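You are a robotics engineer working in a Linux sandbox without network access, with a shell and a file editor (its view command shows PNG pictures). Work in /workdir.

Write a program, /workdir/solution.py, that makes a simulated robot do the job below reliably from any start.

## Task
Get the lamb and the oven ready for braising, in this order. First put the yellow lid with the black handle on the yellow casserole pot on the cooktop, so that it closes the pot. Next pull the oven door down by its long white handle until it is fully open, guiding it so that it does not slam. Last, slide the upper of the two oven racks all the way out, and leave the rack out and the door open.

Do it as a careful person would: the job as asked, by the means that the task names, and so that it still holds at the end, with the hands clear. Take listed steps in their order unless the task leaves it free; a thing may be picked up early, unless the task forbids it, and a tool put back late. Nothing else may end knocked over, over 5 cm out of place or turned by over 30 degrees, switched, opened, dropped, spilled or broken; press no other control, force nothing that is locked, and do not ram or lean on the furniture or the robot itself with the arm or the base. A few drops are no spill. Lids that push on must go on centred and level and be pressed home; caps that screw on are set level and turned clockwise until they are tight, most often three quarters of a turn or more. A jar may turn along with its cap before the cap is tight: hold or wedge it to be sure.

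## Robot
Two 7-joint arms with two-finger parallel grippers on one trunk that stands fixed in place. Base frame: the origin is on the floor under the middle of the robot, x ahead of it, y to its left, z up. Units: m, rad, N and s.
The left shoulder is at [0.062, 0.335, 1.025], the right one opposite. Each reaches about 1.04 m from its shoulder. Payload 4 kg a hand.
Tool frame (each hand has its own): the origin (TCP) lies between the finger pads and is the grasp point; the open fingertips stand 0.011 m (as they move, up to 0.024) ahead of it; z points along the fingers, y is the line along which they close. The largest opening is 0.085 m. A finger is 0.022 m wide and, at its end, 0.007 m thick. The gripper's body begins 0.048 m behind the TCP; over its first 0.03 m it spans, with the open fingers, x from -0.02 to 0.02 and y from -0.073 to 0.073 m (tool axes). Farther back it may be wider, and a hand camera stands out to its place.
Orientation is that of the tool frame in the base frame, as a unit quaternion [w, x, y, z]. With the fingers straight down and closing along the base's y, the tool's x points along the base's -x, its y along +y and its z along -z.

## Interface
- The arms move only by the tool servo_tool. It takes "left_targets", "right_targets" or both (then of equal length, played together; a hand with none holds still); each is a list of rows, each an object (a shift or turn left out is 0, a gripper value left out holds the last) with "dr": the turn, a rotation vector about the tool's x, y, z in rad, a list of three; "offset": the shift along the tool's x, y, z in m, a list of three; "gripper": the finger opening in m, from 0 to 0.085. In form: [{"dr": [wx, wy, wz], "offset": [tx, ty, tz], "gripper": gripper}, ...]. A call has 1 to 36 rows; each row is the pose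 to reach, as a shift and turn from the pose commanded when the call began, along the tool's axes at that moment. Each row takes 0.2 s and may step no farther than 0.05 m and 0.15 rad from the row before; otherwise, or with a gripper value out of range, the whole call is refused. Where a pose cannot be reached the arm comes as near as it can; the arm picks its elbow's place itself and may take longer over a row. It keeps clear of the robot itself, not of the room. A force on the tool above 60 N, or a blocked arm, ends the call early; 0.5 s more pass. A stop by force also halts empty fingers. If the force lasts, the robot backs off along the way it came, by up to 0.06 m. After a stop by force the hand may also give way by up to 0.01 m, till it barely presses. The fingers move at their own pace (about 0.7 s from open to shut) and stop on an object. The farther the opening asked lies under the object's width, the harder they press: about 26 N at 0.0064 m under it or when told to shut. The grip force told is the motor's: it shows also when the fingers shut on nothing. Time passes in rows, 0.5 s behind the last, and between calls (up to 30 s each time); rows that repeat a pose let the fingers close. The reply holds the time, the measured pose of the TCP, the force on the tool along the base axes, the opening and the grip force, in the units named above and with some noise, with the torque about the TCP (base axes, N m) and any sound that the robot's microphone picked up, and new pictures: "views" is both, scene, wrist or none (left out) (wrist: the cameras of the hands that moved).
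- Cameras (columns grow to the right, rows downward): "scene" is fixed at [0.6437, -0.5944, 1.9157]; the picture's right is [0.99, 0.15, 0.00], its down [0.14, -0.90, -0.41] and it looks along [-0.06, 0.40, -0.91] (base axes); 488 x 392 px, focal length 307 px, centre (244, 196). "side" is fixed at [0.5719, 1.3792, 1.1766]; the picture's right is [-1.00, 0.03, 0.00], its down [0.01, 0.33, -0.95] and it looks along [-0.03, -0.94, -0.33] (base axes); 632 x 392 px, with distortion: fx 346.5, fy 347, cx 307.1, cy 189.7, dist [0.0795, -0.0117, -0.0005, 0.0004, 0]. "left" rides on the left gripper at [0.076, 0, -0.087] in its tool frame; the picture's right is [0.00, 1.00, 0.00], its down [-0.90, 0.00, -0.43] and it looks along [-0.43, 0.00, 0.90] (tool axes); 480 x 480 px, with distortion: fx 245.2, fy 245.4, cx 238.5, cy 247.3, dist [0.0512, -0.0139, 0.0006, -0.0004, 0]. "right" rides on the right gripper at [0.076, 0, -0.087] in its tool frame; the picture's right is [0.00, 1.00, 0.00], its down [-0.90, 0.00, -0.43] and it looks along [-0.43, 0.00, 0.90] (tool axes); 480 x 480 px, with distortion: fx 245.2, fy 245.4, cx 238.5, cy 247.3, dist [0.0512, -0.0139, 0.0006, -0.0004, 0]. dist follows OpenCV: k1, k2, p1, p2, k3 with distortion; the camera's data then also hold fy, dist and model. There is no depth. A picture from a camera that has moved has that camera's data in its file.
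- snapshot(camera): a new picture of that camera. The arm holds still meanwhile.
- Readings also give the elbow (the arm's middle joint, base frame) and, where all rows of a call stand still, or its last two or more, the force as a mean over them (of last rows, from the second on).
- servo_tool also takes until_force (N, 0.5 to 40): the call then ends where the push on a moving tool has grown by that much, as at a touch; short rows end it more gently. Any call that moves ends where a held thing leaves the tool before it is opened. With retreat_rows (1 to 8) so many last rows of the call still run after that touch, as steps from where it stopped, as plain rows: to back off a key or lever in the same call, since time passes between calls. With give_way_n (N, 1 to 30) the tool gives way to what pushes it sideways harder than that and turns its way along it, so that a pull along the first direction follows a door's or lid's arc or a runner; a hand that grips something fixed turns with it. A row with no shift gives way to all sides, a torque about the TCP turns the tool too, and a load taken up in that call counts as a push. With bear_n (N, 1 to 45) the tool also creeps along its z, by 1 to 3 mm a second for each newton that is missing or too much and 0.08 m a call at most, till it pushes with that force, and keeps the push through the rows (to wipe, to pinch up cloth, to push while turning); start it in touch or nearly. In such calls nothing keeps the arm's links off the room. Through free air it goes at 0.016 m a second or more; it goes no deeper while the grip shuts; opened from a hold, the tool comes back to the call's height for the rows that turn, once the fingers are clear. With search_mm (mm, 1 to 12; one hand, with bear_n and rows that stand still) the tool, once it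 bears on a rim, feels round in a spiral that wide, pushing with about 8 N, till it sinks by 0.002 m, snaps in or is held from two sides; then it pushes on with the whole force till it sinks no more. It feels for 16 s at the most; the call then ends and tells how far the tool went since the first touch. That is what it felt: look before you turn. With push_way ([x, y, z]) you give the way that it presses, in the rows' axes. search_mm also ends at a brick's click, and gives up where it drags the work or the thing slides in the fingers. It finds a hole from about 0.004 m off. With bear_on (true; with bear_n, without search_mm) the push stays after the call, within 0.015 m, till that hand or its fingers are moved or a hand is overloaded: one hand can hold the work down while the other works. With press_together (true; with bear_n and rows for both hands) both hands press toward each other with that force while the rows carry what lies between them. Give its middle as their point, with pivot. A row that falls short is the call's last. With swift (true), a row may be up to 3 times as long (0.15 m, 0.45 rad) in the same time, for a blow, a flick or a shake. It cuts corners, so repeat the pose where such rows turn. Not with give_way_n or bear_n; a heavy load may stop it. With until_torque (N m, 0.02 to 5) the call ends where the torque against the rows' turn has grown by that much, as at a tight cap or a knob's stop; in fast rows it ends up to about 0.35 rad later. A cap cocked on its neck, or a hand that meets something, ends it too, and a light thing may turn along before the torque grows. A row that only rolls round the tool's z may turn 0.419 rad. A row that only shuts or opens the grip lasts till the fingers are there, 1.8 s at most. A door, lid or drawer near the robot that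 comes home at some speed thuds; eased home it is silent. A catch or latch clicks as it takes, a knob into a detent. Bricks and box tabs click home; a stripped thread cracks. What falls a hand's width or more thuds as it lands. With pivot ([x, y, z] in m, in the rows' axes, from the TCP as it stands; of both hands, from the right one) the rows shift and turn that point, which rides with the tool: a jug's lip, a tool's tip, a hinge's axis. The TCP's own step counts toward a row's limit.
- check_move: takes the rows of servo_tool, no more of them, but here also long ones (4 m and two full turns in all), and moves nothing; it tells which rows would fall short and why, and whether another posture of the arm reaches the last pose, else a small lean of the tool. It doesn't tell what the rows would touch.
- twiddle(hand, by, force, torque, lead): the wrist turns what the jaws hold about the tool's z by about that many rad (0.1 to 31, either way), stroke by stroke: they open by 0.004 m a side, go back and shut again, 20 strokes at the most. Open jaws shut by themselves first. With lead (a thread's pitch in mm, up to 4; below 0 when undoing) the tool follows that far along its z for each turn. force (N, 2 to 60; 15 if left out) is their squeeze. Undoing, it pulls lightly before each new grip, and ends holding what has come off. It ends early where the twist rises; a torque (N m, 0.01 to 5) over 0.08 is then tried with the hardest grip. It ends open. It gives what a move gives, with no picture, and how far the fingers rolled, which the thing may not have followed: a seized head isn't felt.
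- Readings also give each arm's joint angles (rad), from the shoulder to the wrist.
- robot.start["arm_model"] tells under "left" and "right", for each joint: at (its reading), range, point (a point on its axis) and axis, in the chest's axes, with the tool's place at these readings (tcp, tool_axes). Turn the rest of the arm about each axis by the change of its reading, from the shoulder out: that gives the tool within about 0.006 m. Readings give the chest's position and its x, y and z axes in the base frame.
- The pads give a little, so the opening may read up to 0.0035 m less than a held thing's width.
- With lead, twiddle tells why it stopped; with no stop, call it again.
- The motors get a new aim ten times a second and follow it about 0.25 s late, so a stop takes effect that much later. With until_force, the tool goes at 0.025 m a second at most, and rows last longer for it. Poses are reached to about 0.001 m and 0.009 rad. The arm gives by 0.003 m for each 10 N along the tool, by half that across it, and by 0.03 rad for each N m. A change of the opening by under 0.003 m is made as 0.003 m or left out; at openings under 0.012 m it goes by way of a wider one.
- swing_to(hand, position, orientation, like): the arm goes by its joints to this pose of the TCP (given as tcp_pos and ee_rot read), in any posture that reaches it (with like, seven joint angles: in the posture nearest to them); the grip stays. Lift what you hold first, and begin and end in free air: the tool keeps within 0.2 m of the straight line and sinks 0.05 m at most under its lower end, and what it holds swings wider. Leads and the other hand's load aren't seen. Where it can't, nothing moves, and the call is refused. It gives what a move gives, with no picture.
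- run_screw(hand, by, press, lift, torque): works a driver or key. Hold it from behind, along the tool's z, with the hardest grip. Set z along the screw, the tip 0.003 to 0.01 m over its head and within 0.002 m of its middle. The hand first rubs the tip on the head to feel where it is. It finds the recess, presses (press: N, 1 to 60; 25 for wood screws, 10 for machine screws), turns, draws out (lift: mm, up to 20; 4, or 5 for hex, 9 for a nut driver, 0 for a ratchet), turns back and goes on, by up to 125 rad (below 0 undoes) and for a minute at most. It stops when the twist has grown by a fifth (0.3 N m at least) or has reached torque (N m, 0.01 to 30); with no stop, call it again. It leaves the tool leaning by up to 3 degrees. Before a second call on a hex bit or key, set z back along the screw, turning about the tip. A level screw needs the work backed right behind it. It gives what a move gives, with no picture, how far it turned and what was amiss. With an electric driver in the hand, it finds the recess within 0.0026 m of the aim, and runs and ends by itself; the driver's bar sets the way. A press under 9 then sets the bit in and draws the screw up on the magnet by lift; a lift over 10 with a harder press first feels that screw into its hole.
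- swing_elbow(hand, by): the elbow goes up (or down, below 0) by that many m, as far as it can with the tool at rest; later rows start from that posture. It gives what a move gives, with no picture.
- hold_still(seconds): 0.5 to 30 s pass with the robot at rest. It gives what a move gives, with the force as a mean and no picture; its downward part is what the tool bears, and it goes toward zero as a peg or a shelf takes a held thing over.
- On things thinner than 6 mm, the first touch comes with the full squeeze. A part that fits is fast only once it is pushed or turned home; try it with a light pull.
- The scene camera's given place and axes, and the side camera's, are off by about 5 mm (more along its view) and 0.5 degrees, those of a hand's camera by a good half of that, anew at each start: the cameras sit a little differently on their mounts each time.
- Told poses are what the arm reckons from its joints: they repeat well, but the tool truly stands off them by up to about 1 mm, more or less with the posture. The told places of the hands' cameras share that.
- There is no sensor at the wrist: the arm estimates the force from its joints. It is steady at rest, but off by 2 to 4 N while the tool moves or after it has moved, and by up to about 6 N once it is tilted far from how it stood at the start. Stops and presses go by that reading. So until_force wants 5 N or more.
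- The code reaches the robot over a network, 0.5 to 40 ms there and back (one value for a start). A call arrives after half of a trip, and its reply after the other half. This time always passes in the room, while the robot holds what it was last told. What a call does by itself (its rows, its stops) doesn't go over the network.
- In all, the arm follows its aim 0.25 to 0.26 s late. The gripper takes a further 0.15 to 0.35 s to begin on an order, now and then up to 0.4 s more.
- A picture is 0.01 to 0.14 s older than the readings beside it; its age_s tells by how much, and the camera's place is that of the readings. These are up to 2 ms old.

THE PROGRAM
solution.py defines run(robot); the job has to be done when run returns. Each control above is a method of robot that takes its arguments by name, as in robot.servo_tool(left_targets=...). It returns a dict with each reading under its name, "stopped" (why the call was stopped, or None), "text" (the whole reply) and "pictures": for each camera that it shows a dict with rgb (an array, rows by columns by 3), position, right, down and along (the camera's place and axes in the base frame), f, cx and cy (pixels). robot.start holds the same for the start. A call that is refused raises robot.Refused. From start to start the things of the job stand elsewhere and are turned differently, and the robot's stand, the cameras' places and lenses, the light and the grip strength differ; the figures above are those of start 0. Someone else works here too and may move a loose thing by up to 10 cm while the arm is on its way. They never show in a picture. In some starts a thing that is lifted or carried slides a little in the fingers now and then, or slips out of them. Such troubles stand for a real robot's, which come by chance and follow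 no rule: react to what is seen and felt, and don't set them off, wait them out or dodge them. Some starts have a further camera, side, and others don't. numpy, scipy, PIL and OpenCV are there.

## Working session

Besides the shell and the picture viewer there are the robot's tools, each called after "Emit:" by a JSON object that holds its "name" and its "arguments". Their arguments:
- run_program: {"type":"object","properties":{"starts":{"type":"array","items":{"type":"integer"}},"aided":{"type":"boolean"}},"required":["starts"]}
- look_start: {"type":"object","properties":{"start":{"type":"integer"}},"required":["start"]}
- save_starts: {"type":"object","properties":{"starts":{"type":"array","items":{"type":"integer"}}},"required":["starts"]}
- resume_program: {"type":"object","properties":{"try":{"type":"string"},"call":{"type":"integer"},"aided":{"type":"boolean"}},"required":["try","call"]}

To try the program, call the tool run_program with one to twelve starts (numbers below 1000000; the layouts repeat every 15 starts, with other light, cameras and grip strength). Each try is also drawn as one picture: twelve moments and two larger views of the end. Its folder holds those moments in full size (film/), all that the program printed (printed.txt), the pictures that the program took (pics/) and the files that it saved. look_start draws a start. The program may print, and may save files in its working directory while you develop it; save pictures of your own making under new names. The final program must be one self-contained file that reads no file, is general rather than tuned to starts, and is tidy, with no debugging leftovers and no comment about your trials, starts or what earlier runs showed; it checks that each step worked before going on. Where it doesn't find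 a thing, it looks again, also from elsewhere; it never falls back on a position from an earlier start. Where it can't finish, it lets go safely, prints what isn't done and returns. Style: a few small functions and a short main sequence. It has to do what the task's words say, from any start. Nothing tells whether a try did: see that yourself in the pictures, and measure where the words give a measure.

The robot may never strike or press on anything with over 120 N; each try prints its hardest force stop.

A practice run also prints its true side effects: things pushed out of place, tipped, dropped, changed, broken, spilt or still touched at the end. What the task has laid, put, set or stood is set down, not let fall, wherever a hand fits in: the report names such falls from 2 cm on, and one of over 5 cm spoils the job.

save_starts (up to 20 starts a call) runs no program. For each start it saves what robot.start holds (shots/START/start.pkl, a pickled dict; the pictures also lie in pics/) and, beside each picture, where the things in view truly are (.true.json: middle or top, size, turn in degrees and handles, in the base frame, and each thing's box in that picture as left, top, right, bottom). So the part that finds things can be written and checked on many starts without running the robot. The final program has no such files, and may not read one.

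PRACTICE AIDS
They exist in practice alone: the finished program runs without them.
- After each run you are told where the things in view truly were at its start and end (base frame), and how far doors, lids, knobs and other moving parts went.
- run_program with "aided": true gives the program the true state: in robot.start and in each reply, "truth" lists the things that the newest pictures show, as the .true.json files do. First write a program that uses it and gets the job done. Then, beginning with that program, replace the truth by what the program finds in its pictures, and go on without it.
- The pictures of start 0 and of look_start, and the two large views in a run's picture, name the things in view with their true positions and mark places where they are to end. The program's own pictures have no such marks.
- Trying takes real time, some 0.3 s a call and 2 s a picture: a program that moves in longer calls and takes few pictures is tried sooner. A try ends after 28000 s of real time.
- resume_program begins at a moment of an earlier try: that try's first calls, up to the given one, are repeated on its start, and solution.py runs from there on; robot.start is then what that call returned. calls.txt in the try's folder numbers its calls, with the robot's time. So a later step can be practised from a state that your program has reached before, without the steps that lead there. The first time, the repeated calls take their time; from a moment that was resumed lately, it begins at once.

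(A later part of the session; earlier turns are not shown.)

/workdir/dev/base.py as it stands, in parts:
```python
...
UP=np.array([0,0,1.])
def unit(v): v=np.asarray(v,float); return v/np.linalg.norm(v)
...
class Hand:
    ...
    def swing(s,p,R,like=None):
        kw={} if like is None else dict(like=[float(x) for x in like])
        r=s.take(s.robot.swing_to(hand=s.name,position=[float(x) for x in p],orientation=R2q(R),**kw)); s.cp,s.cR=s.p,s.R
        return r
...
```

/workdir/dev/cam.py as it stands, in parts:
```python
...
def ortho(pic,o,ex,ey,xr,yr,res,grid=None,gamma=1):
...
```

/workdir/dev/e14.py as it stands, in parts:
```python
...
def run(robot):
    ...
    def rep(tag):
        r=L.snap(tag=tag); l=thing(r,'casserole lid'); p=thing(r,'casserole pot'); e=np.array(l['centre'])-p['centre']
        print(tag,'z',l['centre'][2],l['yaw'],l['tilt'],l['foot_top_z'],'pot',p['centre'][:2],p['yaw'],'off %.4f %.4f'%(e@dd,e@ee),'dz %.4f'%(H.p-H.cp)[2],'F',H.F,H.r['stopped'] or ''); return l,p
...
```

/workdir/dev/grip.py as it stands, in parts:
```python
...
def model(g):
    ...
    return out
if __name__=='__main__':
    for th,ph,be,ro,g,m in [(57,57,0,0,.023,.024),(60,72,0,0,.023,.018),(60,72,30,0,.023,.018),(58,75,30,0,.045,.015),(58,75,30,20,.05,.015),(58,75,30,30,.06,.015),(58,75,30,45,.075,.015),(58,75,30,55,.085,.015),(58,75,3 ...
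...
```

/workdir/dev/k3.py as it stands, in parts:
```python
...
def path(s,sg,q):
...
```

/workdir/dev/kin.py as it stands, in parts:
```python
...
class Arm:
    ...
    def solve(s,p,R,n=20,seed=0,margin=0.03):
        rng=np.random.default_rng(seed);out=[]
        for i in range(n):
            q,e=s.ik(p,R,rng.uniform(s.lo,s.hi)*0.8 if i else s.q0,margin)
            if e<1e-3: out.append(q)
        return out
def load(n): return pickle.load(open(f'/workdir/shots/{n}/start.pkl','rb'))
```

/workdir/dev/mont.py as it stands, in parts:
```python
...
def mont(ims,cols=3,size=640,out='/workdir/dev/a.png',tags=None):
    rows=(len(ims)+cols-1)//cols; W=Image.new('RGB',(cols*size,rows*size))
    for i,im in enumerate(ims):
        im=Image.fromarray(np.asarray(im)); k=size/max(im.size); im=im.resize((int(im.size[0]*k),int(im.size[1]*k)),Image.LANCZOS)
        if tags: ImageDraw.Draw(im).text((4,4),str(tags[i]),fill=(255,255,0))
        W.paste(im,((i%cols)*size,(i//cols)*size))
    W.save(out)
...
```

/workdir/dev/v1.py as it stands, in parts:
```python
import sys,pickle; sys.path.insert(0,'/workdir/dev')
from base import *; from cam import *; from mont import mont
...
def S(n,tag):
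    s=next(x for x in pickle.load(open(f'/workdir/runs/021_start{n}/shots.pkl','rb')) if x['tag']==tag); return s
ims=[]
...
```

```bash
cd /workdir; mkdir -p parts; cat > parts/p1_geometry.py <<'E'
"""Close the casserole pot, open the oven door and slide the upper rack out.

Poses are 4 x 4 matrices in the base frame, lengths are in metres and angles in degrees.
The right hand puts the lid on while the left one watches; the left hand works the oven.
"""
from collections import namedtuple

import cv2
import numpy as np
from scipy.ndimage import gaussian_filter1d, maximum_filter
from scipy.spatial.transform import Rotation

X, Y, Z = np.eye(3)
inv, norm = np.linalg.inv, np.linalg.norm


class Failed(Exception):
    """A step could not be finished."""


# ---------------------------------------------------------------- poses

def shift(x=0.0, y=0.0, z=0.0):
    pose = np.eye(4)
    pose[:3, 3] = x, y, z
    return pose


def turn(rotation_vector):
    pose = np.eye(4)
    pose[:3, :3] = Rotation.from_rotvec(rotation_vector, degrees=True).as_matrix()
    return pose


def place(pose):
    return pose[:3, 3]


def spin(pose):
    return Rotation.from_matrix(pose[:3, :3]).as_rotvec(degrees=True)


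def heading(pose):
    return np.degrees(np.arctan2(pose[1, 0], pose[0, 0]))


def tilt(pose):
    return np.degrees(np.arccos(min(pose[2, 2], 1.0)))


def carried(pose, points):
    return points @ pose[:3, :3].T + place(pose)


def lean(angle):
    """The tool leaning from straight down toward +x, its camera on the upper side."""
    return turn(-angle * Y) @ turn(180 * X)

E
cat > parts/p3_vision.py <<'E'

# ---------------------------------------------------------------- seeing

class View:
    """A picture with its camera."""

    def __init__(self, picture, on_hand):
        self.picture = picture
        self.rgb = cv2.GaussianBlur(picture["rgb"].astype(np.float32), (0, 0), 0.7)
        self.axes = np.column_stack([picture[key] for key in ("right", "down", "along")])
        height, width = self.rgb.shape[:2]
        self.corner = np.array([width - 2, FINGER_ROW if on_hand else height - 2])

    def rays(self, points):
        local = (points - self.picture["position"]) @ self.axes
        return local[..., :2] / np.maximum(local[..., 2:], 0.01)

    def pixels(self, points):
        lens = self.picture
        x, y = np.moveaxis(self.rays(points), -1, 0)
        k1, k2, p1, p2, k3 = lens.get("dist", np.zeros(5))
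        r2 = np.minimum(x * x + y * y, 2.5)
        radial = 1 + r2 * (k1 + r2 * (k2 + r2 * k3))
        u = x * radial + 2 * p1 * x * y + p2 * (r2 + 2 * x * x)
        v = y * radial + 2 * p2 * x * y + p1 * (r2 + 2 * y * y)
        return np.stack([lens["cx"] + lens["f"] * u, lens["cy"] + lens.get("fy", lens["f"]) * v], -1)

    def shows(self, pixels):
        return np.all((pixels > 1) & (pixels < self.corner), -1)

    def shade(self, pixels, colour):
        """How much of that colour a two-dimensional array of pixels has."""
        grid = pixels.astype(np.float32)
        return cv2.remap(self.rgb, grid, None, cv2.INTER_LINEAR, borderMode=cv2.BORDER_REPLICATE) @ colour


def hull(view, pose, points):
    rays = view.rays(carried(pose, points)).astype(np.float32)
    order = cv2.convexHull(rays, returnPoints=False)[:, 0]
    return order, rays[order]


def outline(view, model, pose, others):
    """Yield, part by part, the uncovered points of the outline with their outward normals in the picture."""
    for part in model.parts:
        order, _ = hull(view, pose, part.points)
        loop = part.points[np.append(order, order[0])]
        run = np.append(0, np.cumsum(norm(np.diff(view.pixels(carried(pose, loop)), axis=0), axis=1)))
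        at = np.linspace(0, run[-1], int(np.clip(run[-1] / 5, 4, 120)), endpoint=False) + 0.3
        points, ahead = (np.column_stack([np.interp(at + step, run, c) for c in loop.T]) for step in (0, 0.3))
        way = view.pixels(carried(pose, ahead)) - view.pixels(carried(pose, points))
        normals = way[:, ::-1] * (1, -1) / (norm(way, axis=1, keepdims=True) + 1e-9)
        rays = view.rays(carried(pose, points)) + 0.004 * normals
        free = np.ones(len(points), bool)
        for thing, where in [(model, pose), *others]:
            for cover in thing.parts:
                if cover is not part and cover.colour is part.colour:
                    polygon = hull(view, where, cover.points)[1]
                    free &= [cv2.pointPolygonTest(polygon, tuple(ray), False) < 0 for ray in rays]
        if free.any():
            yield part.colour, points[free], normals[free]


def edges(view, model, pose, others, reach):
    """Model points, normals, the nearby edge's place along each normal, and a weight (NaN: out of sight)."""
    steps = np.arange(-reach - 3, reach + 3.1, 0.5)
    found = []
    for colour, points, normals in outline(view, model, pose, others):
        pixels = view.pixels(carried(pose, points))
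        profile = view.shade(pixels[:, None] + steps[:, None] * normals[:, None], colour)
        fall = -2 * gaussian_filter1d(profile, 1.5, axis=1, order=1)
        best = np.argmax((fall * np.exp(-0.5 * (steps / reach) ** 2))[:, 6:-6], axis=1) + 6
        before, peak, after = (fall[np.arange(len(best)), best + k] for k in (-1, 0, 1))
        offset = steps[best] + np.clip(0.25 * (after - before) / np.maximum(2 * peak - before - after, 1e-6), -0.5, 0.5)
        weight = np.where(view.shows(pixels), np.clip(peak / CLEAR_EDGE - 0.3, 0, 1), np.nan)
        found.append((points, normals, np.sum(pixels * normals, 1) + offset, weight))
    return [np.concatenate(column) for column in zip(*found)]


def fit(view, model, guess, play, others=(), reaches=(16, 12, 8, 6, 4, 3, 3)):
    """Fit the model's outline to the picture; play is how far it may shift and turn in its own axes.

    Returns the pose and the share of the outline that the picture bears out.
    """
    def posed(change):
        return guess @ shift(*(change * play)[:3]) @ turn((change * play)[3:])

    def misses(change):
        return np.sum(view.pixels(carried(posed(change), points)) * normals, 1) - targets

    change = np.zeros(6)
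    for reach in reaches:
        points, normals, targets, weight = edges(view, model, posed(change), others, reach)
        for _ in range(3):
            miss = misses(change)
            slope = np.column_stack([(misses(change + 0.01 * e) - miss) / 0.01 for e in np.eye(6)])
            trust = np.nan_to_num(weight) / (1 + (4 * miss / reach) ** 2) * (1.5 / reach) ** 2
            change -= np.linalg.solve(slope.T * trust @ slope + np.eye(6), slope.T * trust @ miss + change)
    in_sight = max(np.isfinite(weight).sum(), 0.6 * len(weight))
    return posed(change), np.sum((weight > 0.3) & (abs(misses(change)) < 1.3)) / in_sight


def candidates(view, model, around, reach, headings, count=4):
    """The upright poses near a point at which the model's patches of colour suit the picture best."""
    pad = int(max(norm(points[:, :2], axis=1).max() for pair in model.patches for points in pair[1:]) / CELL) + 1
    size = 2 * int(reach / CELL) + 1
    ticks = (np.arange(size + 2 * pad) - size // 2 - pad) * CELL
    grid = around + ticks[:, None, None] * X + ticks[None, :, None] * Y

    def mean_shade(colour, points):
        total = np.zeros((2, len(headings), size, size), np.float32)
        for height in np.unique(points[:, 2]):
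            pixels = view.pixels(grid + height * Z)
            layer = np.float32(view.shows(pixels) * [view.shade(pixels, colour), np.ones(grid.shape[:2])])
            for k, angle in enumerate(headings):
                cells = carried(turn(angle * Z), points[points[:, 2] == height])[:, :2] / CELL
                for i, j in np.rint(cells).astype(int) + pad:
                    total[:, k] += layer[:, i:i + size, j:j + size]
        return total[0] / np.maximum(total[1], 1), total[1] / len(points)

    score = 1.0
    for colour, inside, outside in model.patches:
        (inner, inner_seen), (outer, outer_seen) = mean_shade(colour, inside), mean_shade(colour, outside)
        score = score * np.maximum(inner - outer, 0) * np.minimum(2 * np.minimum(inner_seen, outer_seen), 1) ** 2
    peaks = np.argwhere((score == maximum_filter(score, 5)) & (score > 0))
    peaks = sorted(peaks, key=lambda peak: -score[tuple(peak)])[:count]
    return [shift(*grid[i + pad, j + pad]) @ turn(headings[k] * Z) for k, i, j in peaks]

E
cat > dev/shape.py <<'E'
import sys,pickle,glob; sys.path.insert(0,'/workdir/dev')
exec(open('/workdir/parts/p1_geometry.py').read()); FINGER_ROW=265; CLEAR_EDGE=6; CELL=0.01
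exec(open('/workdir/parts/p3_vision.py').read())
from base import thing
np.set_printoptions(precision=4,suppress=True,linewidth=200)
Part=namedtuple('Part','colour points'); Model=namedtuple('Model','parts patches')
YELLOW=np.array([0,1,-1.]); DARK=-np.ones(3)/6
def ring(a,b,z,p=3.2,count=48):
    t=np.linspace(0,2*np.pi,count,endpoint=False); c,s=np.cos(t),np.sin(t); r=(abs(c)**p+abs(s)**p)**(-1/p)
    return np.column_stack([a*r*c,b*r*s,np.full(count,z)])
def box(xs,ys,zs): return np.array([(x,y,z) for x in xs for y in ys for z in zs])
def lidm(v):
    p,a0,b0,i1,i2,i3,i4,sw,st,sb,lo,li=v
    body=np.vstack([ring(a0-i,b0-i,z,p) for i,z in ((0,0.004),(i1,0.014),(i2,0.024),(i3,0.031),(i4,0.035))])
    arch=np.vstack([box((-x,x),(-sw,sw),(z,)) for x,z in ((0.02,st),(0.055,st-0.003),(0.055,sb))])
    legs=[Part(DARK,np.vstack([box((s*x,),(-sw,sw),(z,)) for x,z in ((lo,0.035),(li,0.035),(lo-0.002,0.053),(li-0.003,0.052),(lo-0.011,0.065),(0.055,st-0.003),(0.055,sb))])) for s in (-1,1)]
    return Model([Part(YELLOW,body),Part(DARK,arch)]+legs,[])
def potm(v):
    p,a0,b0,a1,b1,a2,b2,a3,b3,ex,ey,ez0,ez1,ey0=v
    body=np.vstack([ring(a0,b0,0,p),ring(a1,b1,0.012,p),ring(a2,b2,0.095,p)])
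    lip=np.vstack([ring(a3,b3,0.097,p),ring(a3,b3,0.109,p)])
    ears=[Part(YELLOW,np.vstack([box((s*ex,),(-ey,ey),(ez0,ez1)),box((s*0.13,),(-ey0,ey0),(ez0,ez1))])) for s in (-1,1)]
    return Model([Part(YELLOW,body),Part(YELLOW,lip)]+ears,[])
def tpose(t):
    return shift(t['centre'][0],t['centre'][1],t['centre'][2]-t['size'][2]/2)@turn(((t['yaw']+90)%180-90)*Z)
def shots(pat='021_start*'):
    for d in sorted(glob.glob('/workdir/runs/'+pat)):
        for s in pickle.load(open(d+'/shots.pkl','rb')): s['run']=d.split('/')[-1]; yield s
def draw(view,items,scale=2):
    im=cv2.resize(view.picture['rgb'],None,fx=scale,fy=scale,interpolation=cv2.INTER_CUBIC)
    for k,(m,T) in enumerate(items):
        pts,nr,tg,w=edges(view,m,T,items[:k]+items[k+1:],3); px=view.pixels(carried(T,pts)); ms=abs(np.sum(px*nr,1)-tg)
        for p,ww,e in zip(px,w,ms):
            cv2.circle(im,tuple(np.rint((p+0.5)*scale-0.5).astype(int).tolist()),1,(0,0,255) if np.isnan(ww) else (0,200,0) if ww>0.3 and e<1.3 else (255,0,0),-1)
    return im
PLAY=np.array([0.02,0.02,0.01,2,2,10])
if __name__=='__main__':
    from mont import mont
    which=sys.argv[1]
    if which=='lid':
        v=np.array([3.2,0.142,0.104,0.002,0.006,0.016,0.04,0.0115,0.073,0.061,0.083,0.074]); mk=lidm; nm='casserole lid'; tags=('over0.2','over0.08','staged','tilt7','Lhover','back','Lback','grip','hover'); sg=np.array([.5,.0003,.0003]+[.004]*3+[.01,.002,.001,.003,.003,.003])
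    else:
        v=np.array([3.2,0.11,0.075,0.12,0.084,0.135,0.098,0.139,0.101,0.156,0.035,0.09,0.103,0.05]); mk=potm; nm='casserole pot'; tags=('obs','tilt7','lift2','grip2'); sg=np.array([.5]+[.006]*6+[.004,.0003,.0005,.01,.005,.005,.01])
    v0=v.copy(); data=[]
    for s in shots():
        t=thing(s,nm)
        if s['tag'] in tags and t and t['tilt']<3 and s['run'][9:] not in ('0','6','9','11'):
            o=[]
            if which=='lid' and thing(s,'casserole pot'): o=[(potm([3.2,0.11,0.075,0.12,0.084,0.135,0.098,0.139,0.101,0.156,0.035,0.09,0.103,0.05]),tpose(thing(s,'casserole pot')))] if s['tag'] in ('Lback','back','Lhover','hover') else []
            if which=='pot': o=[(lidm([3.2,0.142,0.104,0.002,0.006,0.016,0.04,0.0115,0.073,0.061,0.083,0.074]),tpose(thing(s,'casserole lid')))] if thing(s,'casserole lid') else []
            data.append([View(s['pic'],True),tpose(t),o,s])
    PL=np.array([0.003,0.003,0.003,.4,.4,.6])
    for it in range(7):
        m=mk(v); A=np.diag(1/sg**2)*30; b=A@(v-v0); sup=[]; errs=[]
        for d in data:
            view,T0,o,s=d; T,q=fit(view,m,T0,PL,o,(6,4,3)); sup.append(q); s['T']=T; errs.append(np.r_[place(inv(T0)@T),spin(inv(T0)@T)])
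            pts,nr,tg,w=edges(view,m,T,o,4 if it<3 else 3); w=np.nan_to_num(w)
            px=view.pixels(carried(T,pts)); ms=np.sum(px*nr,1)-tg; w=w/(1+(ms/(1.5 if it<3 else .7))**2)
            allp=np.vstack([p.points for p in m.parts]); idx=np.argmin(norm(pts[:,None]-allp[None],axis=2),1)
            J=[]
            for k in range(len(v)):
                v2=v.copy(); v2[k]+=sg[k]*0.01; dp=np.vstack([p.points for p in mk(v2).parts])-allp
                J.append(np.sum((view.pixels(carried(T,pts+dp[idx]))-px)*nr,1)/(sg[k]*0.01))
            Jp=[np.sum((view.pixels(carried(T@shift(*(e*PL)[:3]*.01)@turn((e*PL)[3:]*.01),pts))-px)*nr,1)/.01 for e in np.eye(6)]
            J=np.array(J).T; Jp=np.array(Jp).T; W=w*0.25
            H=np.linalg.inv(Jp.T*W@Jp+np.eye(6)); C=J.T*W@Jp
            A+=J.T*W@J-C@H@C.T; b+=J.T*W@ms-C@H@(Jp.T*W@ms+errs[-1]/PL)
        v=v-np.linalg.solve(A,b); print(v,np.mean(sup))
    errs=np.array(errs)
    for tg in tags:
        k=[i for i,d in enumerate(data) if d[3]['tag']==tg]
        if k: print(tg,errs[k].mean(0),errs[k].std(0),np.round(np.array(sup)[k],2))
    sel=[next(d for d in data if d[3]['tag']==tg) for tg in tags if any(d[3]['tag']==tg for d in data)][:6]
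    mont([draw(d[0],[(m,d[3]['T'])]+d[2])[:600,150:810] for d in sel],3,660)
E
time python3 dev/shape.py lid
```

```text
[3.1586 0.142  0.1041 0.0008 0.0042 0.0139 0.04   0.011  0.073  0.0613 0.0827 0.0751] 0.530814661412297
[3.1286 0.1419 0.1041 0.     0.003  0.0132 0.04   0.0109 0.0729 0.0615 0.0826 0.0757] 0.6260596538781065
[3.1064 0.1419 0.1041 0.0001 0.0028 0.013  0.04   0.0109 0.0728 0.0615 0.0825 0.0759] 0.652670774779363
[3.1138 0.142  0.1041 0.0003 0.0027 0.0137 0.04   0.0109 0.0728 0.0613 0.0825 0.075 ] 0.657317295119491
[3.1164 0.142  0.1041 0.0007 0.0027 0.0139 0.04   0.011  0.0728 0.0613 0.0825 0.0747] 0.6497389715312732
[3.1135 0.142  0.1041 0.0009 0.0027 0.014  0.04   0.011  0.0728 0.0612 0.0825 0.0746] 0.6468354842063607
[3.1129 0.142  0.1041 0.0016 0.0026 0.014  0.04   0.011  0.0728 0.0612 0.0825 0.0746] 0.6455846181230077
over0.2 [-0.001   0.0025  0.0011  0.1093  0.0031 -0.0954] [0.0022 0.0021 0.0023 0.1072 0.0327 0.1917] [0.86 0.96 0.96 0.91 0.97 0.95 0.91 0.97]
over0.08 [-0.0013  0.0026  0.0012  0.0961  0.0304 -0.0752] [0.002  0.002  0.0026 0.1459 0.0504 0.1513] [0.83 0.95 0.93 0.89 0.92 0.88 0.8  0.93]
staged [-0.0013  0.0032  0.001   0.1869  0.0413 -0.0355] [0.0024 0.0016 0.0027 0.1137 0.0459 0.0992] [0.83 0.9  0.91 0.87 0.88 0.92 0.85 0.92]
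tilt7 [-0.0004  0.0025  0.0001  0.0409 -0.0413  0.0868] [0.0019 0.0016 0.0018 0.0454 0.0654 0.0549] [0.23 0.24 0.28 0.25 0.22 0.27 0.26 0.23]
Lhover [-0.001   0.0002  0.0022 -0.3491 -0.119  -0.0705] [0.0012 0.0007 0.0023 0.1406 0.2371 0.1142] [0.55 0.54 0.57 0.57 0.58 0.64 0.65 0.6 ]
back [ 0.0001  0.0031 -0.0003  0.0498 -0.0398  0.0099] [0.0023 0.0018 0.0022 0.0852 0.0978 0.1234] [0.95 0.93 0.99 0.98 0.95 0.93 0.97 0.93]
Lback [-0.0021 -0.0013  0.0017 -0.126   0.0542  0.0146] [0.0021 0.0008 0.0024 0.0608 0.1261 0.0237] [0.41 0.64 0.73 0.56 0.64 0.67 0.68 0.68]
grip [-0.0003  0.0012  0.0009  0.0159  0.136   0.076 ] [0.0017 0.001  0.0025 0.1545 0.1585 0.0873] [0.25 0.52 0.56 0.55 0.46 0.48 0.18 0.18]
hover [-0.0013  0.0025  0.0011  0.044  -0.0893  0.0132] [0.0013 0.0015 0.0019 0.1149 0.0327 0.0521] [0.29 0.26 0.31 0.29 0.31 0.31 0.27 0.25]
real	0m12.135s
user	0m11.925s
sys	0m0.216s
```

View /workdir/dev/a.png

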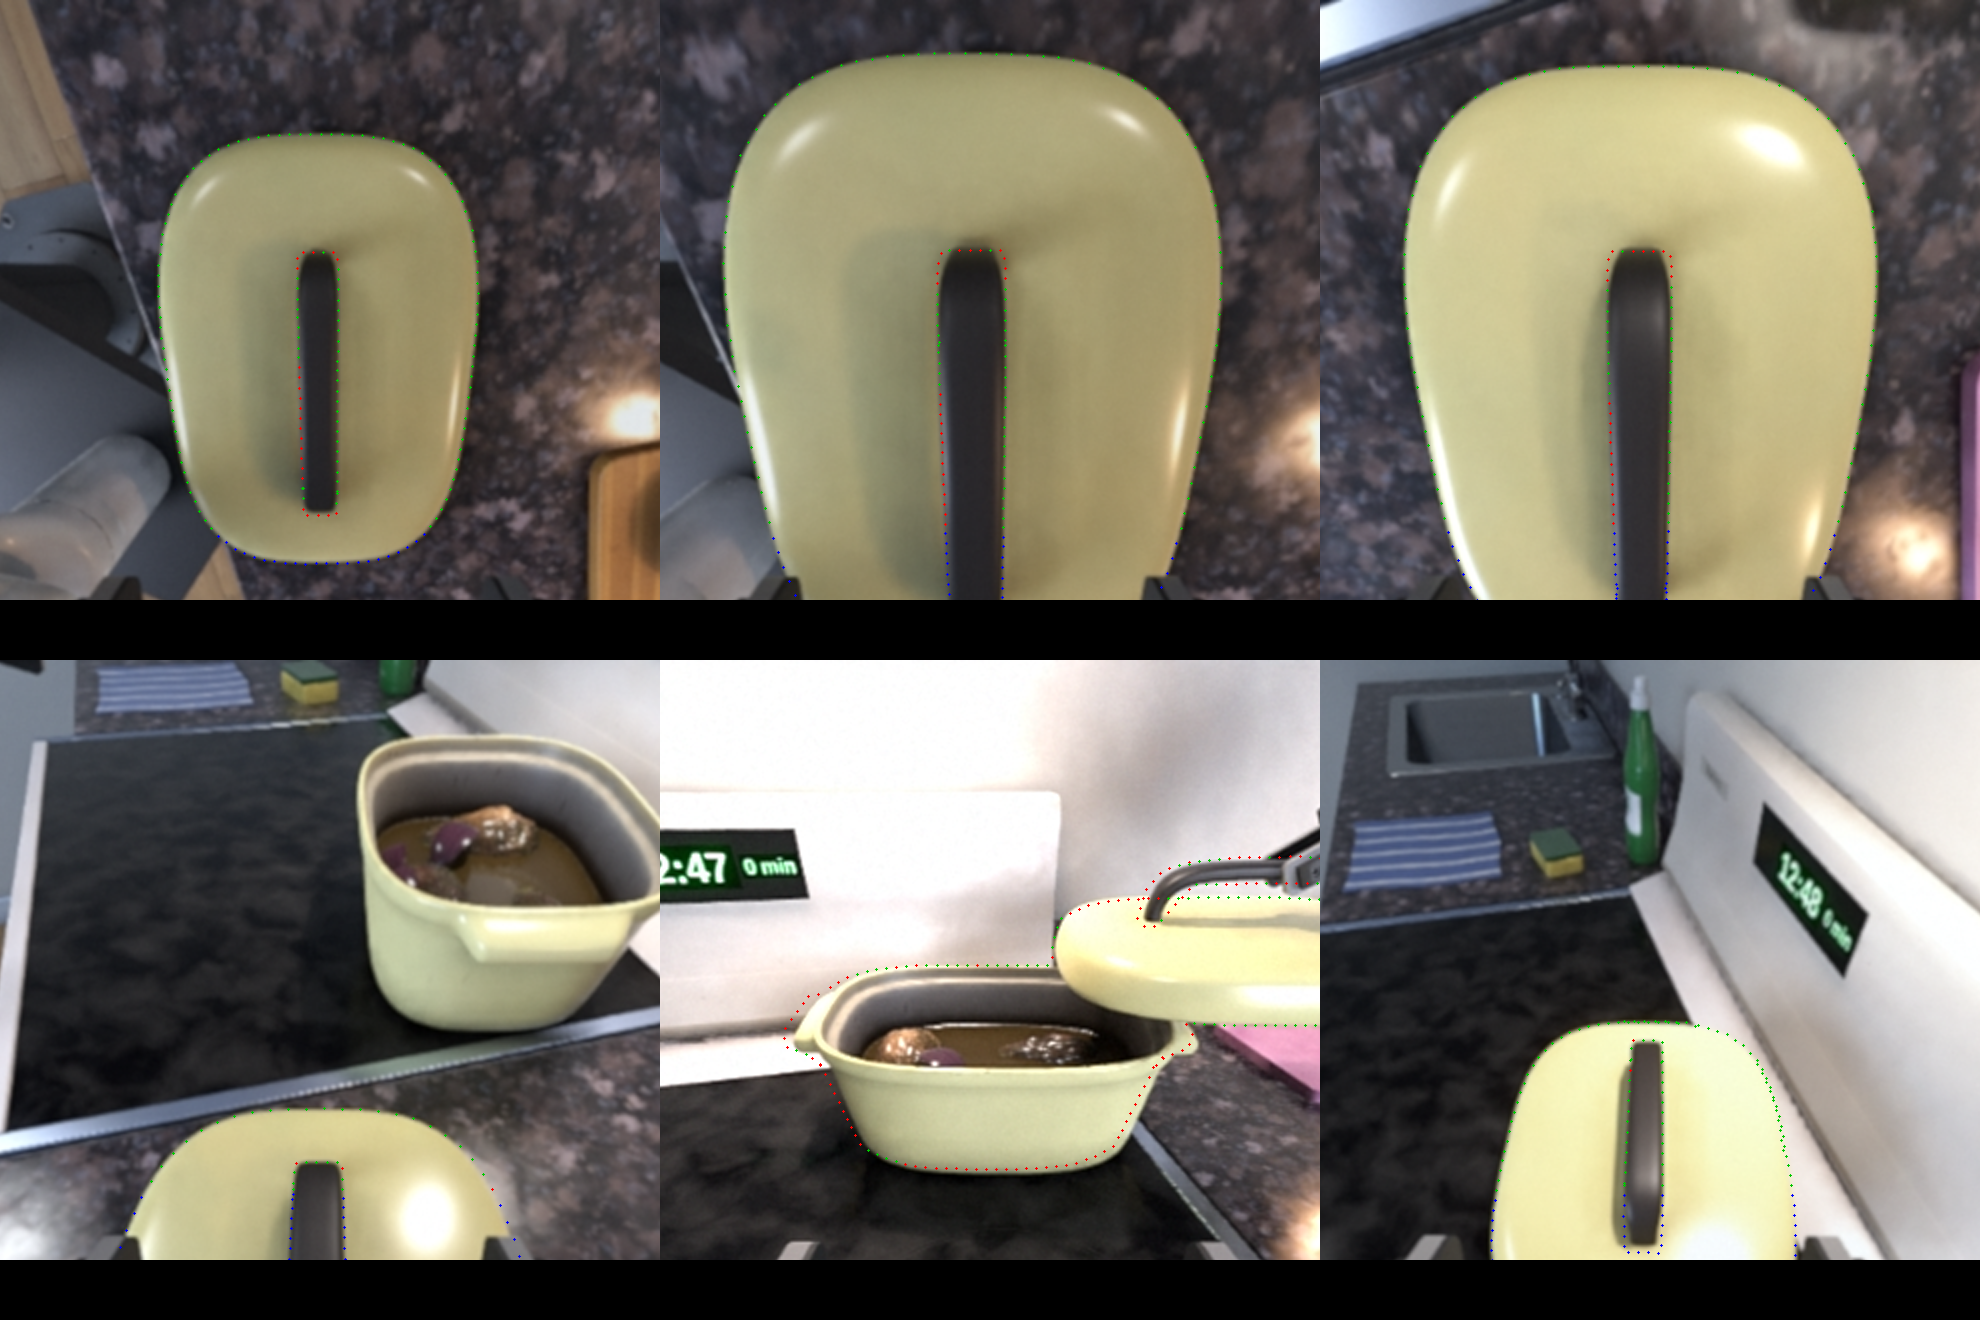

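```bash
cd /workdir; python3 - <<'E'
import re
s=open('parts/p3_vision.py').read()
s=s.replace('''return np.stack([lens["cx"] + lens["f"] * u, lens["cy"] + lens.get("fy", lens["f"]) * v], -1)''','''return np.stack([lens["cx"] + lens["f"] * u, lens["cy"] + lens.get("fy", lens["f"]) * v], -1) - 0.5''')
s=s.replace("0.6 * len(weight)","0.4 * len(weight)")
open('parts/p3_vision.py','w').write(s)
s=open('dev/shape.py').read()
a=s.index('def lidm'); b=s.index('def tpose')
s=s[:a]+'''def lidm(v):
    p,a0,b0,i1,i2,i3,i4,sw,sth,sl,sz,sp,z0,sq=v
    body=np.vstack([ring(a0-i,b0-i,z,p) for i,z in ((0,0.004),(i1,0.014),(i2,0.024),(i3,0.031),(i4,0.035))])
    sec=ring(sw,sth,0,sq,12)
    st=np.array([np.column_stack([ring(sl+r,sz-z0+r,0,sp,48)[:25,0],np.full(25,y),z0+ring(sl+r,sz-z0+r,0,sp,48)[:25,1]]) for y,r,_ in sec])
    return Model([Part(YELLOW,body)]+[Part(DARK,st[:,i:j+1].reshape(-1,3)) for i,j in ((0,5),(5,8),(8,16),(16,19),(19,24))],[])
def potm(v):
    p,a0,b0,a1,b1,a2,b2,a3,b3,ex,ey,ez0,ez1,ey0,am,bm,lz=v
    body=np.vstack([ring(a0,b0,0,p),ring(a1,b1,0.012,p),ring(am,bm,0.035,p),ring(a2,b2,0.095,p)])
    lip=np.vstack([ring(a3,b3,lz,p),ring(a3,b3,0.109,p)])
    ears=[Part(YELLOW,np.vstack([box((s*ex,),(-ey,ey),(ez0,ez1)),box((s*0.13,),(-ey0,ey0),(ez0,ez1))])) for s in (-1,1)]
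    return Model([Part(YELLOW,body),Part(YELLOW,lip)]+ears,[])
LV=np.array([3.11,0.142,0.104,0.001,0.003,0.014,0.04,0.011,0.0048,0.078,0.068,4,0.033,3])
PV=np.array([3.11,0.11,0.075,0.118,0.082,0.132,0.096,0.137,0.101,0.156,0.035,0.09,0.103,0.05,0.123,0.087,0.098])
'''+s[b:]
s=re.sub(r"v=np.array\(\[3.2,0.142.*?\]\); mk=lidm","v=LV.copy(); mk=lidm",s)
s=s.replace("[.01,.002,.001,.003,.003,.003])","[.01,.002,.002,.003,.002,1,.0005,1])")
s=re.sub(r"v=np.array\(\[3.2,0.11.*?\]\); mk=potm","v=PV.copy(); mk=potm",s)
s=s.replace("[.004,.0003,.0005,.01,.005,.005,.01])","[.004,.0003,.0005,.01,.005,.005,.01,.006,.006,.004])")
s=re.sub(r"potm\(\[3.2.*?\]\)","potm(PV)",s); s=re.sub(r"lidm\(\[3.2.*?\]\)","lidm(LV)",s)
s=s.replace("[:600,150:810]","[:600,200:860]").replace("tags=('obs','tilt7','lift2','grip2')","tags=('obs','tilt7','lift2','grip2','Lhover','Lback')")
s=s.replace("print(v,np.mean(sup))","it>4 and print(v.round(4).tolist(),np.mean(sup))")
open('dev/shape.py','w').write(s)
E
python3 dev/shape.py lid; python3 dev/shape.py pot
```

```text
[3.1056, 0.142, 0.1041, 0.0008, 0.0024, 0.0127, 0.04, 0.0115, 0.0045, 0.0787, 0.0674, 3.4584, 0.033, 3.0681] 0.7664817896905752
[3.1056, 0.142, 0.1041, 0.0008, 0.0024, 0.0126, 0.04, 0.0115, 0.0045, 0.0787, 0.0674, 3.4577, 0.033, 3.0631] 0.7657400887512973
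over0.2 [-0.0015  0.0021  0.0008  0.0676 -0.009  -0.0641] [0.0022 0.002  0.0024 0.0924 0.039  0.1849] [0.87 0.97 0.98 0.93 0.98 0.97 0.9  0.98]
over0.08 [-0.0017  0.0023  0.0009  0.0513  0.0308 -0.0613] [0.0021 0.0019 0.0027 0.1265 0.0546 0.1654] [0.86 0.95 0.94 0.93 0.95 0.91 0.84 0.97]
staged [-0.0017  0.0028  0.0006  0.1225  0.0464 -0.0216] [0.0024 0.0016 0.0027 0.1214 0.0528 0.1018] [0.87 0.92 0.95 0.9  0.92 0.96 0.89 0.97]
tilt7 [-0.0007  0.0021 -0.0004  0.0232 -0.0015  0.0809] [0.0019 0.0017 0.0018 0.0415 0.0787 0.0604] [0.42 0.42 0.46 0.42 0.41 0.42 0.46 0.41]
Lhover [-0.0017  0.0014  0.002  -0.31   -0.2004 -0.147 ] [0.002  0.0012 0.0027 0.154  0.3133 0.1231] [0.65 0.63 0.76 0.74 0.73 0.75 0.73 0.71]
back [-0.0003  0.0024 -0.0012  0.018  -0.0341 -0.04  ] [0.0023 0.0018 0.0022 0.0794 0.1136 0.132 ] [1.   0.99 1.   1.   1.   0.99 1.   1.  ]
Lback [-0.0028 -0.0007  0.0011 -0.1546  0.1002  0.0176] [0.0024 0.0008 0.0025 0.0773 0.1749 0.0563] [0.6  0.81 0.88 0.79 0.82 0.88 0.87 0.87]
grip [-0.0008  0.0014  0.0013  0.017   0.1678  0.0776] [0.002  0.0012 0.0025 0.1689 0.1493 0.1101] [0.33 0.82 0.84 0.77 0.82 0.69 0.32 0.25]
hover [-0.0009  0.0023  0.0011  0.062  -0.0741 -0.001 ] [0.002  0.0016 0.0021 0.1042 0.0633 0.0555] [0.53 0.51 0.59 0.55 0.54 0.57 0.55 0.52]
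[3.2349, 0.1097, 0.0785, 0.1193, 0.0869, 0.1311, 0.0959, 0.1367, 0.101, 0.156, 0.0336, 0.0899, 0.1011, 0.0528, 0.1241, 0.0907, 0.0984] 0.7847338042482273
[3.2347, 0.1097, 0.0785, 0.1193, 0.0869, 0.1312, 0.0961, 0.1367, 0.101, 0.156, 0.0336, 0.0899, 0.1011, 0.0528, 0.124, 0.0907, 0.0985] 0.7853956235177328
obs [-0.0022  0.0013  0.0007 -0.1558 -0.0029  0.0073] [0.0023 0.0011 0.0022 0.0743 0.0653 0.0367] [0.9  0.76 0.79 0.85 0.89 0.84 0.85 0.83]
tilt7 [ 0.0004  0.0027 -0.0012 -0.0195  0.0508 -0.0802] [0.0017 0.0017 0.0035 0.069  0.1512 0.0756] [0.93 0.87 0.68 0.93 0.79 0.82 0.96 0.79]
lift2 [ 0.0009  0.0028  0.0001 -0.065   0.0689  0.0125] [0.0017 0.0019 0.0027 0.0429 0.0972 0.0685] [0.91 0.9  0.86 0.94 0.9  0.87 0.94 0.87]
grip2 [ 0.0012  0.0031 -0.0006 -0.013   0.02   -0.0478] [0.0009 0.0016 0.0022 0.0628 0.0469 0.0581] [0.75 0.41 0.37 0.73 0.4  0.48 0.69 0.42]
Lhover [-0.0023  0.0011  0.0002 -0.0849 -0.0715 -0.0286] [0.0021 0.0011 0.0015 0.0435 0.0673 0.0177] [0.88 0.63 0.62 0.75 0.86 0.86 0.77 0.66]
Lback [-0.0022  0.0006 -0.0007 -0.0114 -0.0362 -0.0026] [0.0021 0.001  0.0015 0.0239 0.0432 0.0173] [0.9  0.63 0.87 0.87 0.9  0.84 0.89 0.84]
```

View /workdir/dev/a.png

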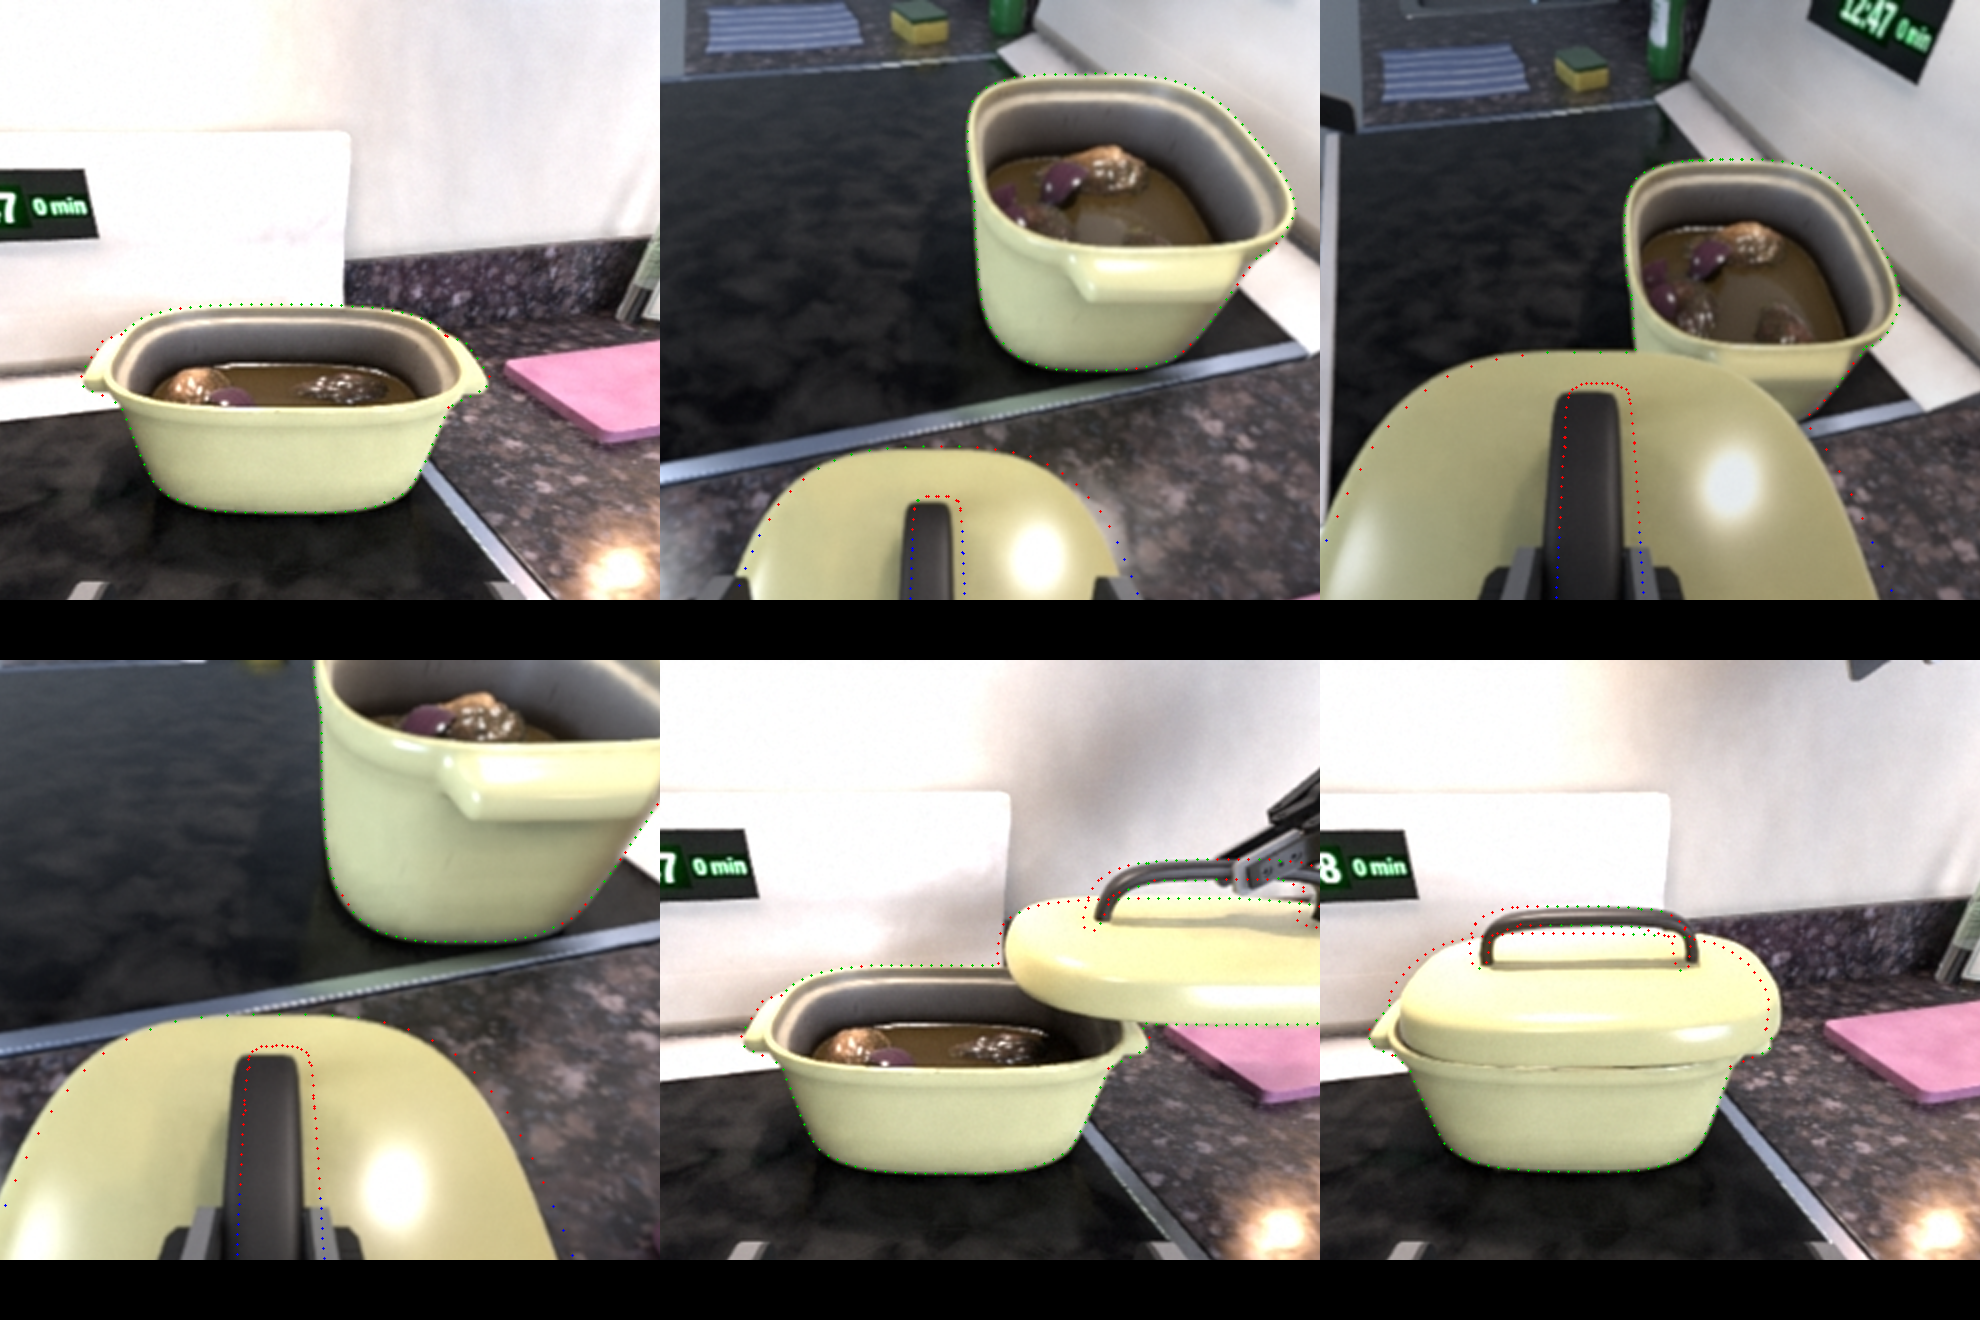

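```bash
cd /workdir; cat > dev/v2.py <<'E'
import sys,pickle; sys.path.insert(0,'/workdir/dev')
from base import *; from cam import *; from mont import mont
from PIL import Image
def S(n,tag):
    s=next(x for x in pickle.load(open(f'/workdir/runs/021_start{n}/shots.pkl','rb')) if x['tag']==tag); return s
ims=[]
for n,tag in ((4,'front'),(8,'survey')):
    s=S(n,tag); d=thing(s,'oven door'); piv=np.array(d['pivot']); a=-unit(d['axis']); nn=np.cross(UP,a); O=piv*[1,1,0]
    ims.append(ortho(s['pic'],O+0.005*nn,-a,UP,(-0.48,0.48),(0.2,0.95),0.001,0.05)[:750,:960])
    ims.append(ortho(s['pic'],O+0.915*UP,-a,-nn,(-0.48,0.48),(-0.1,0.65),0.001,0.05)[:750,:960])
Image.fromarray(np.vstack([np.hstack(ims[:2]),np.hstack(ims[2:])])).save('/workdir/dev/a.png')
E
python3 dev/v2.py
```

```text
(no output)
```

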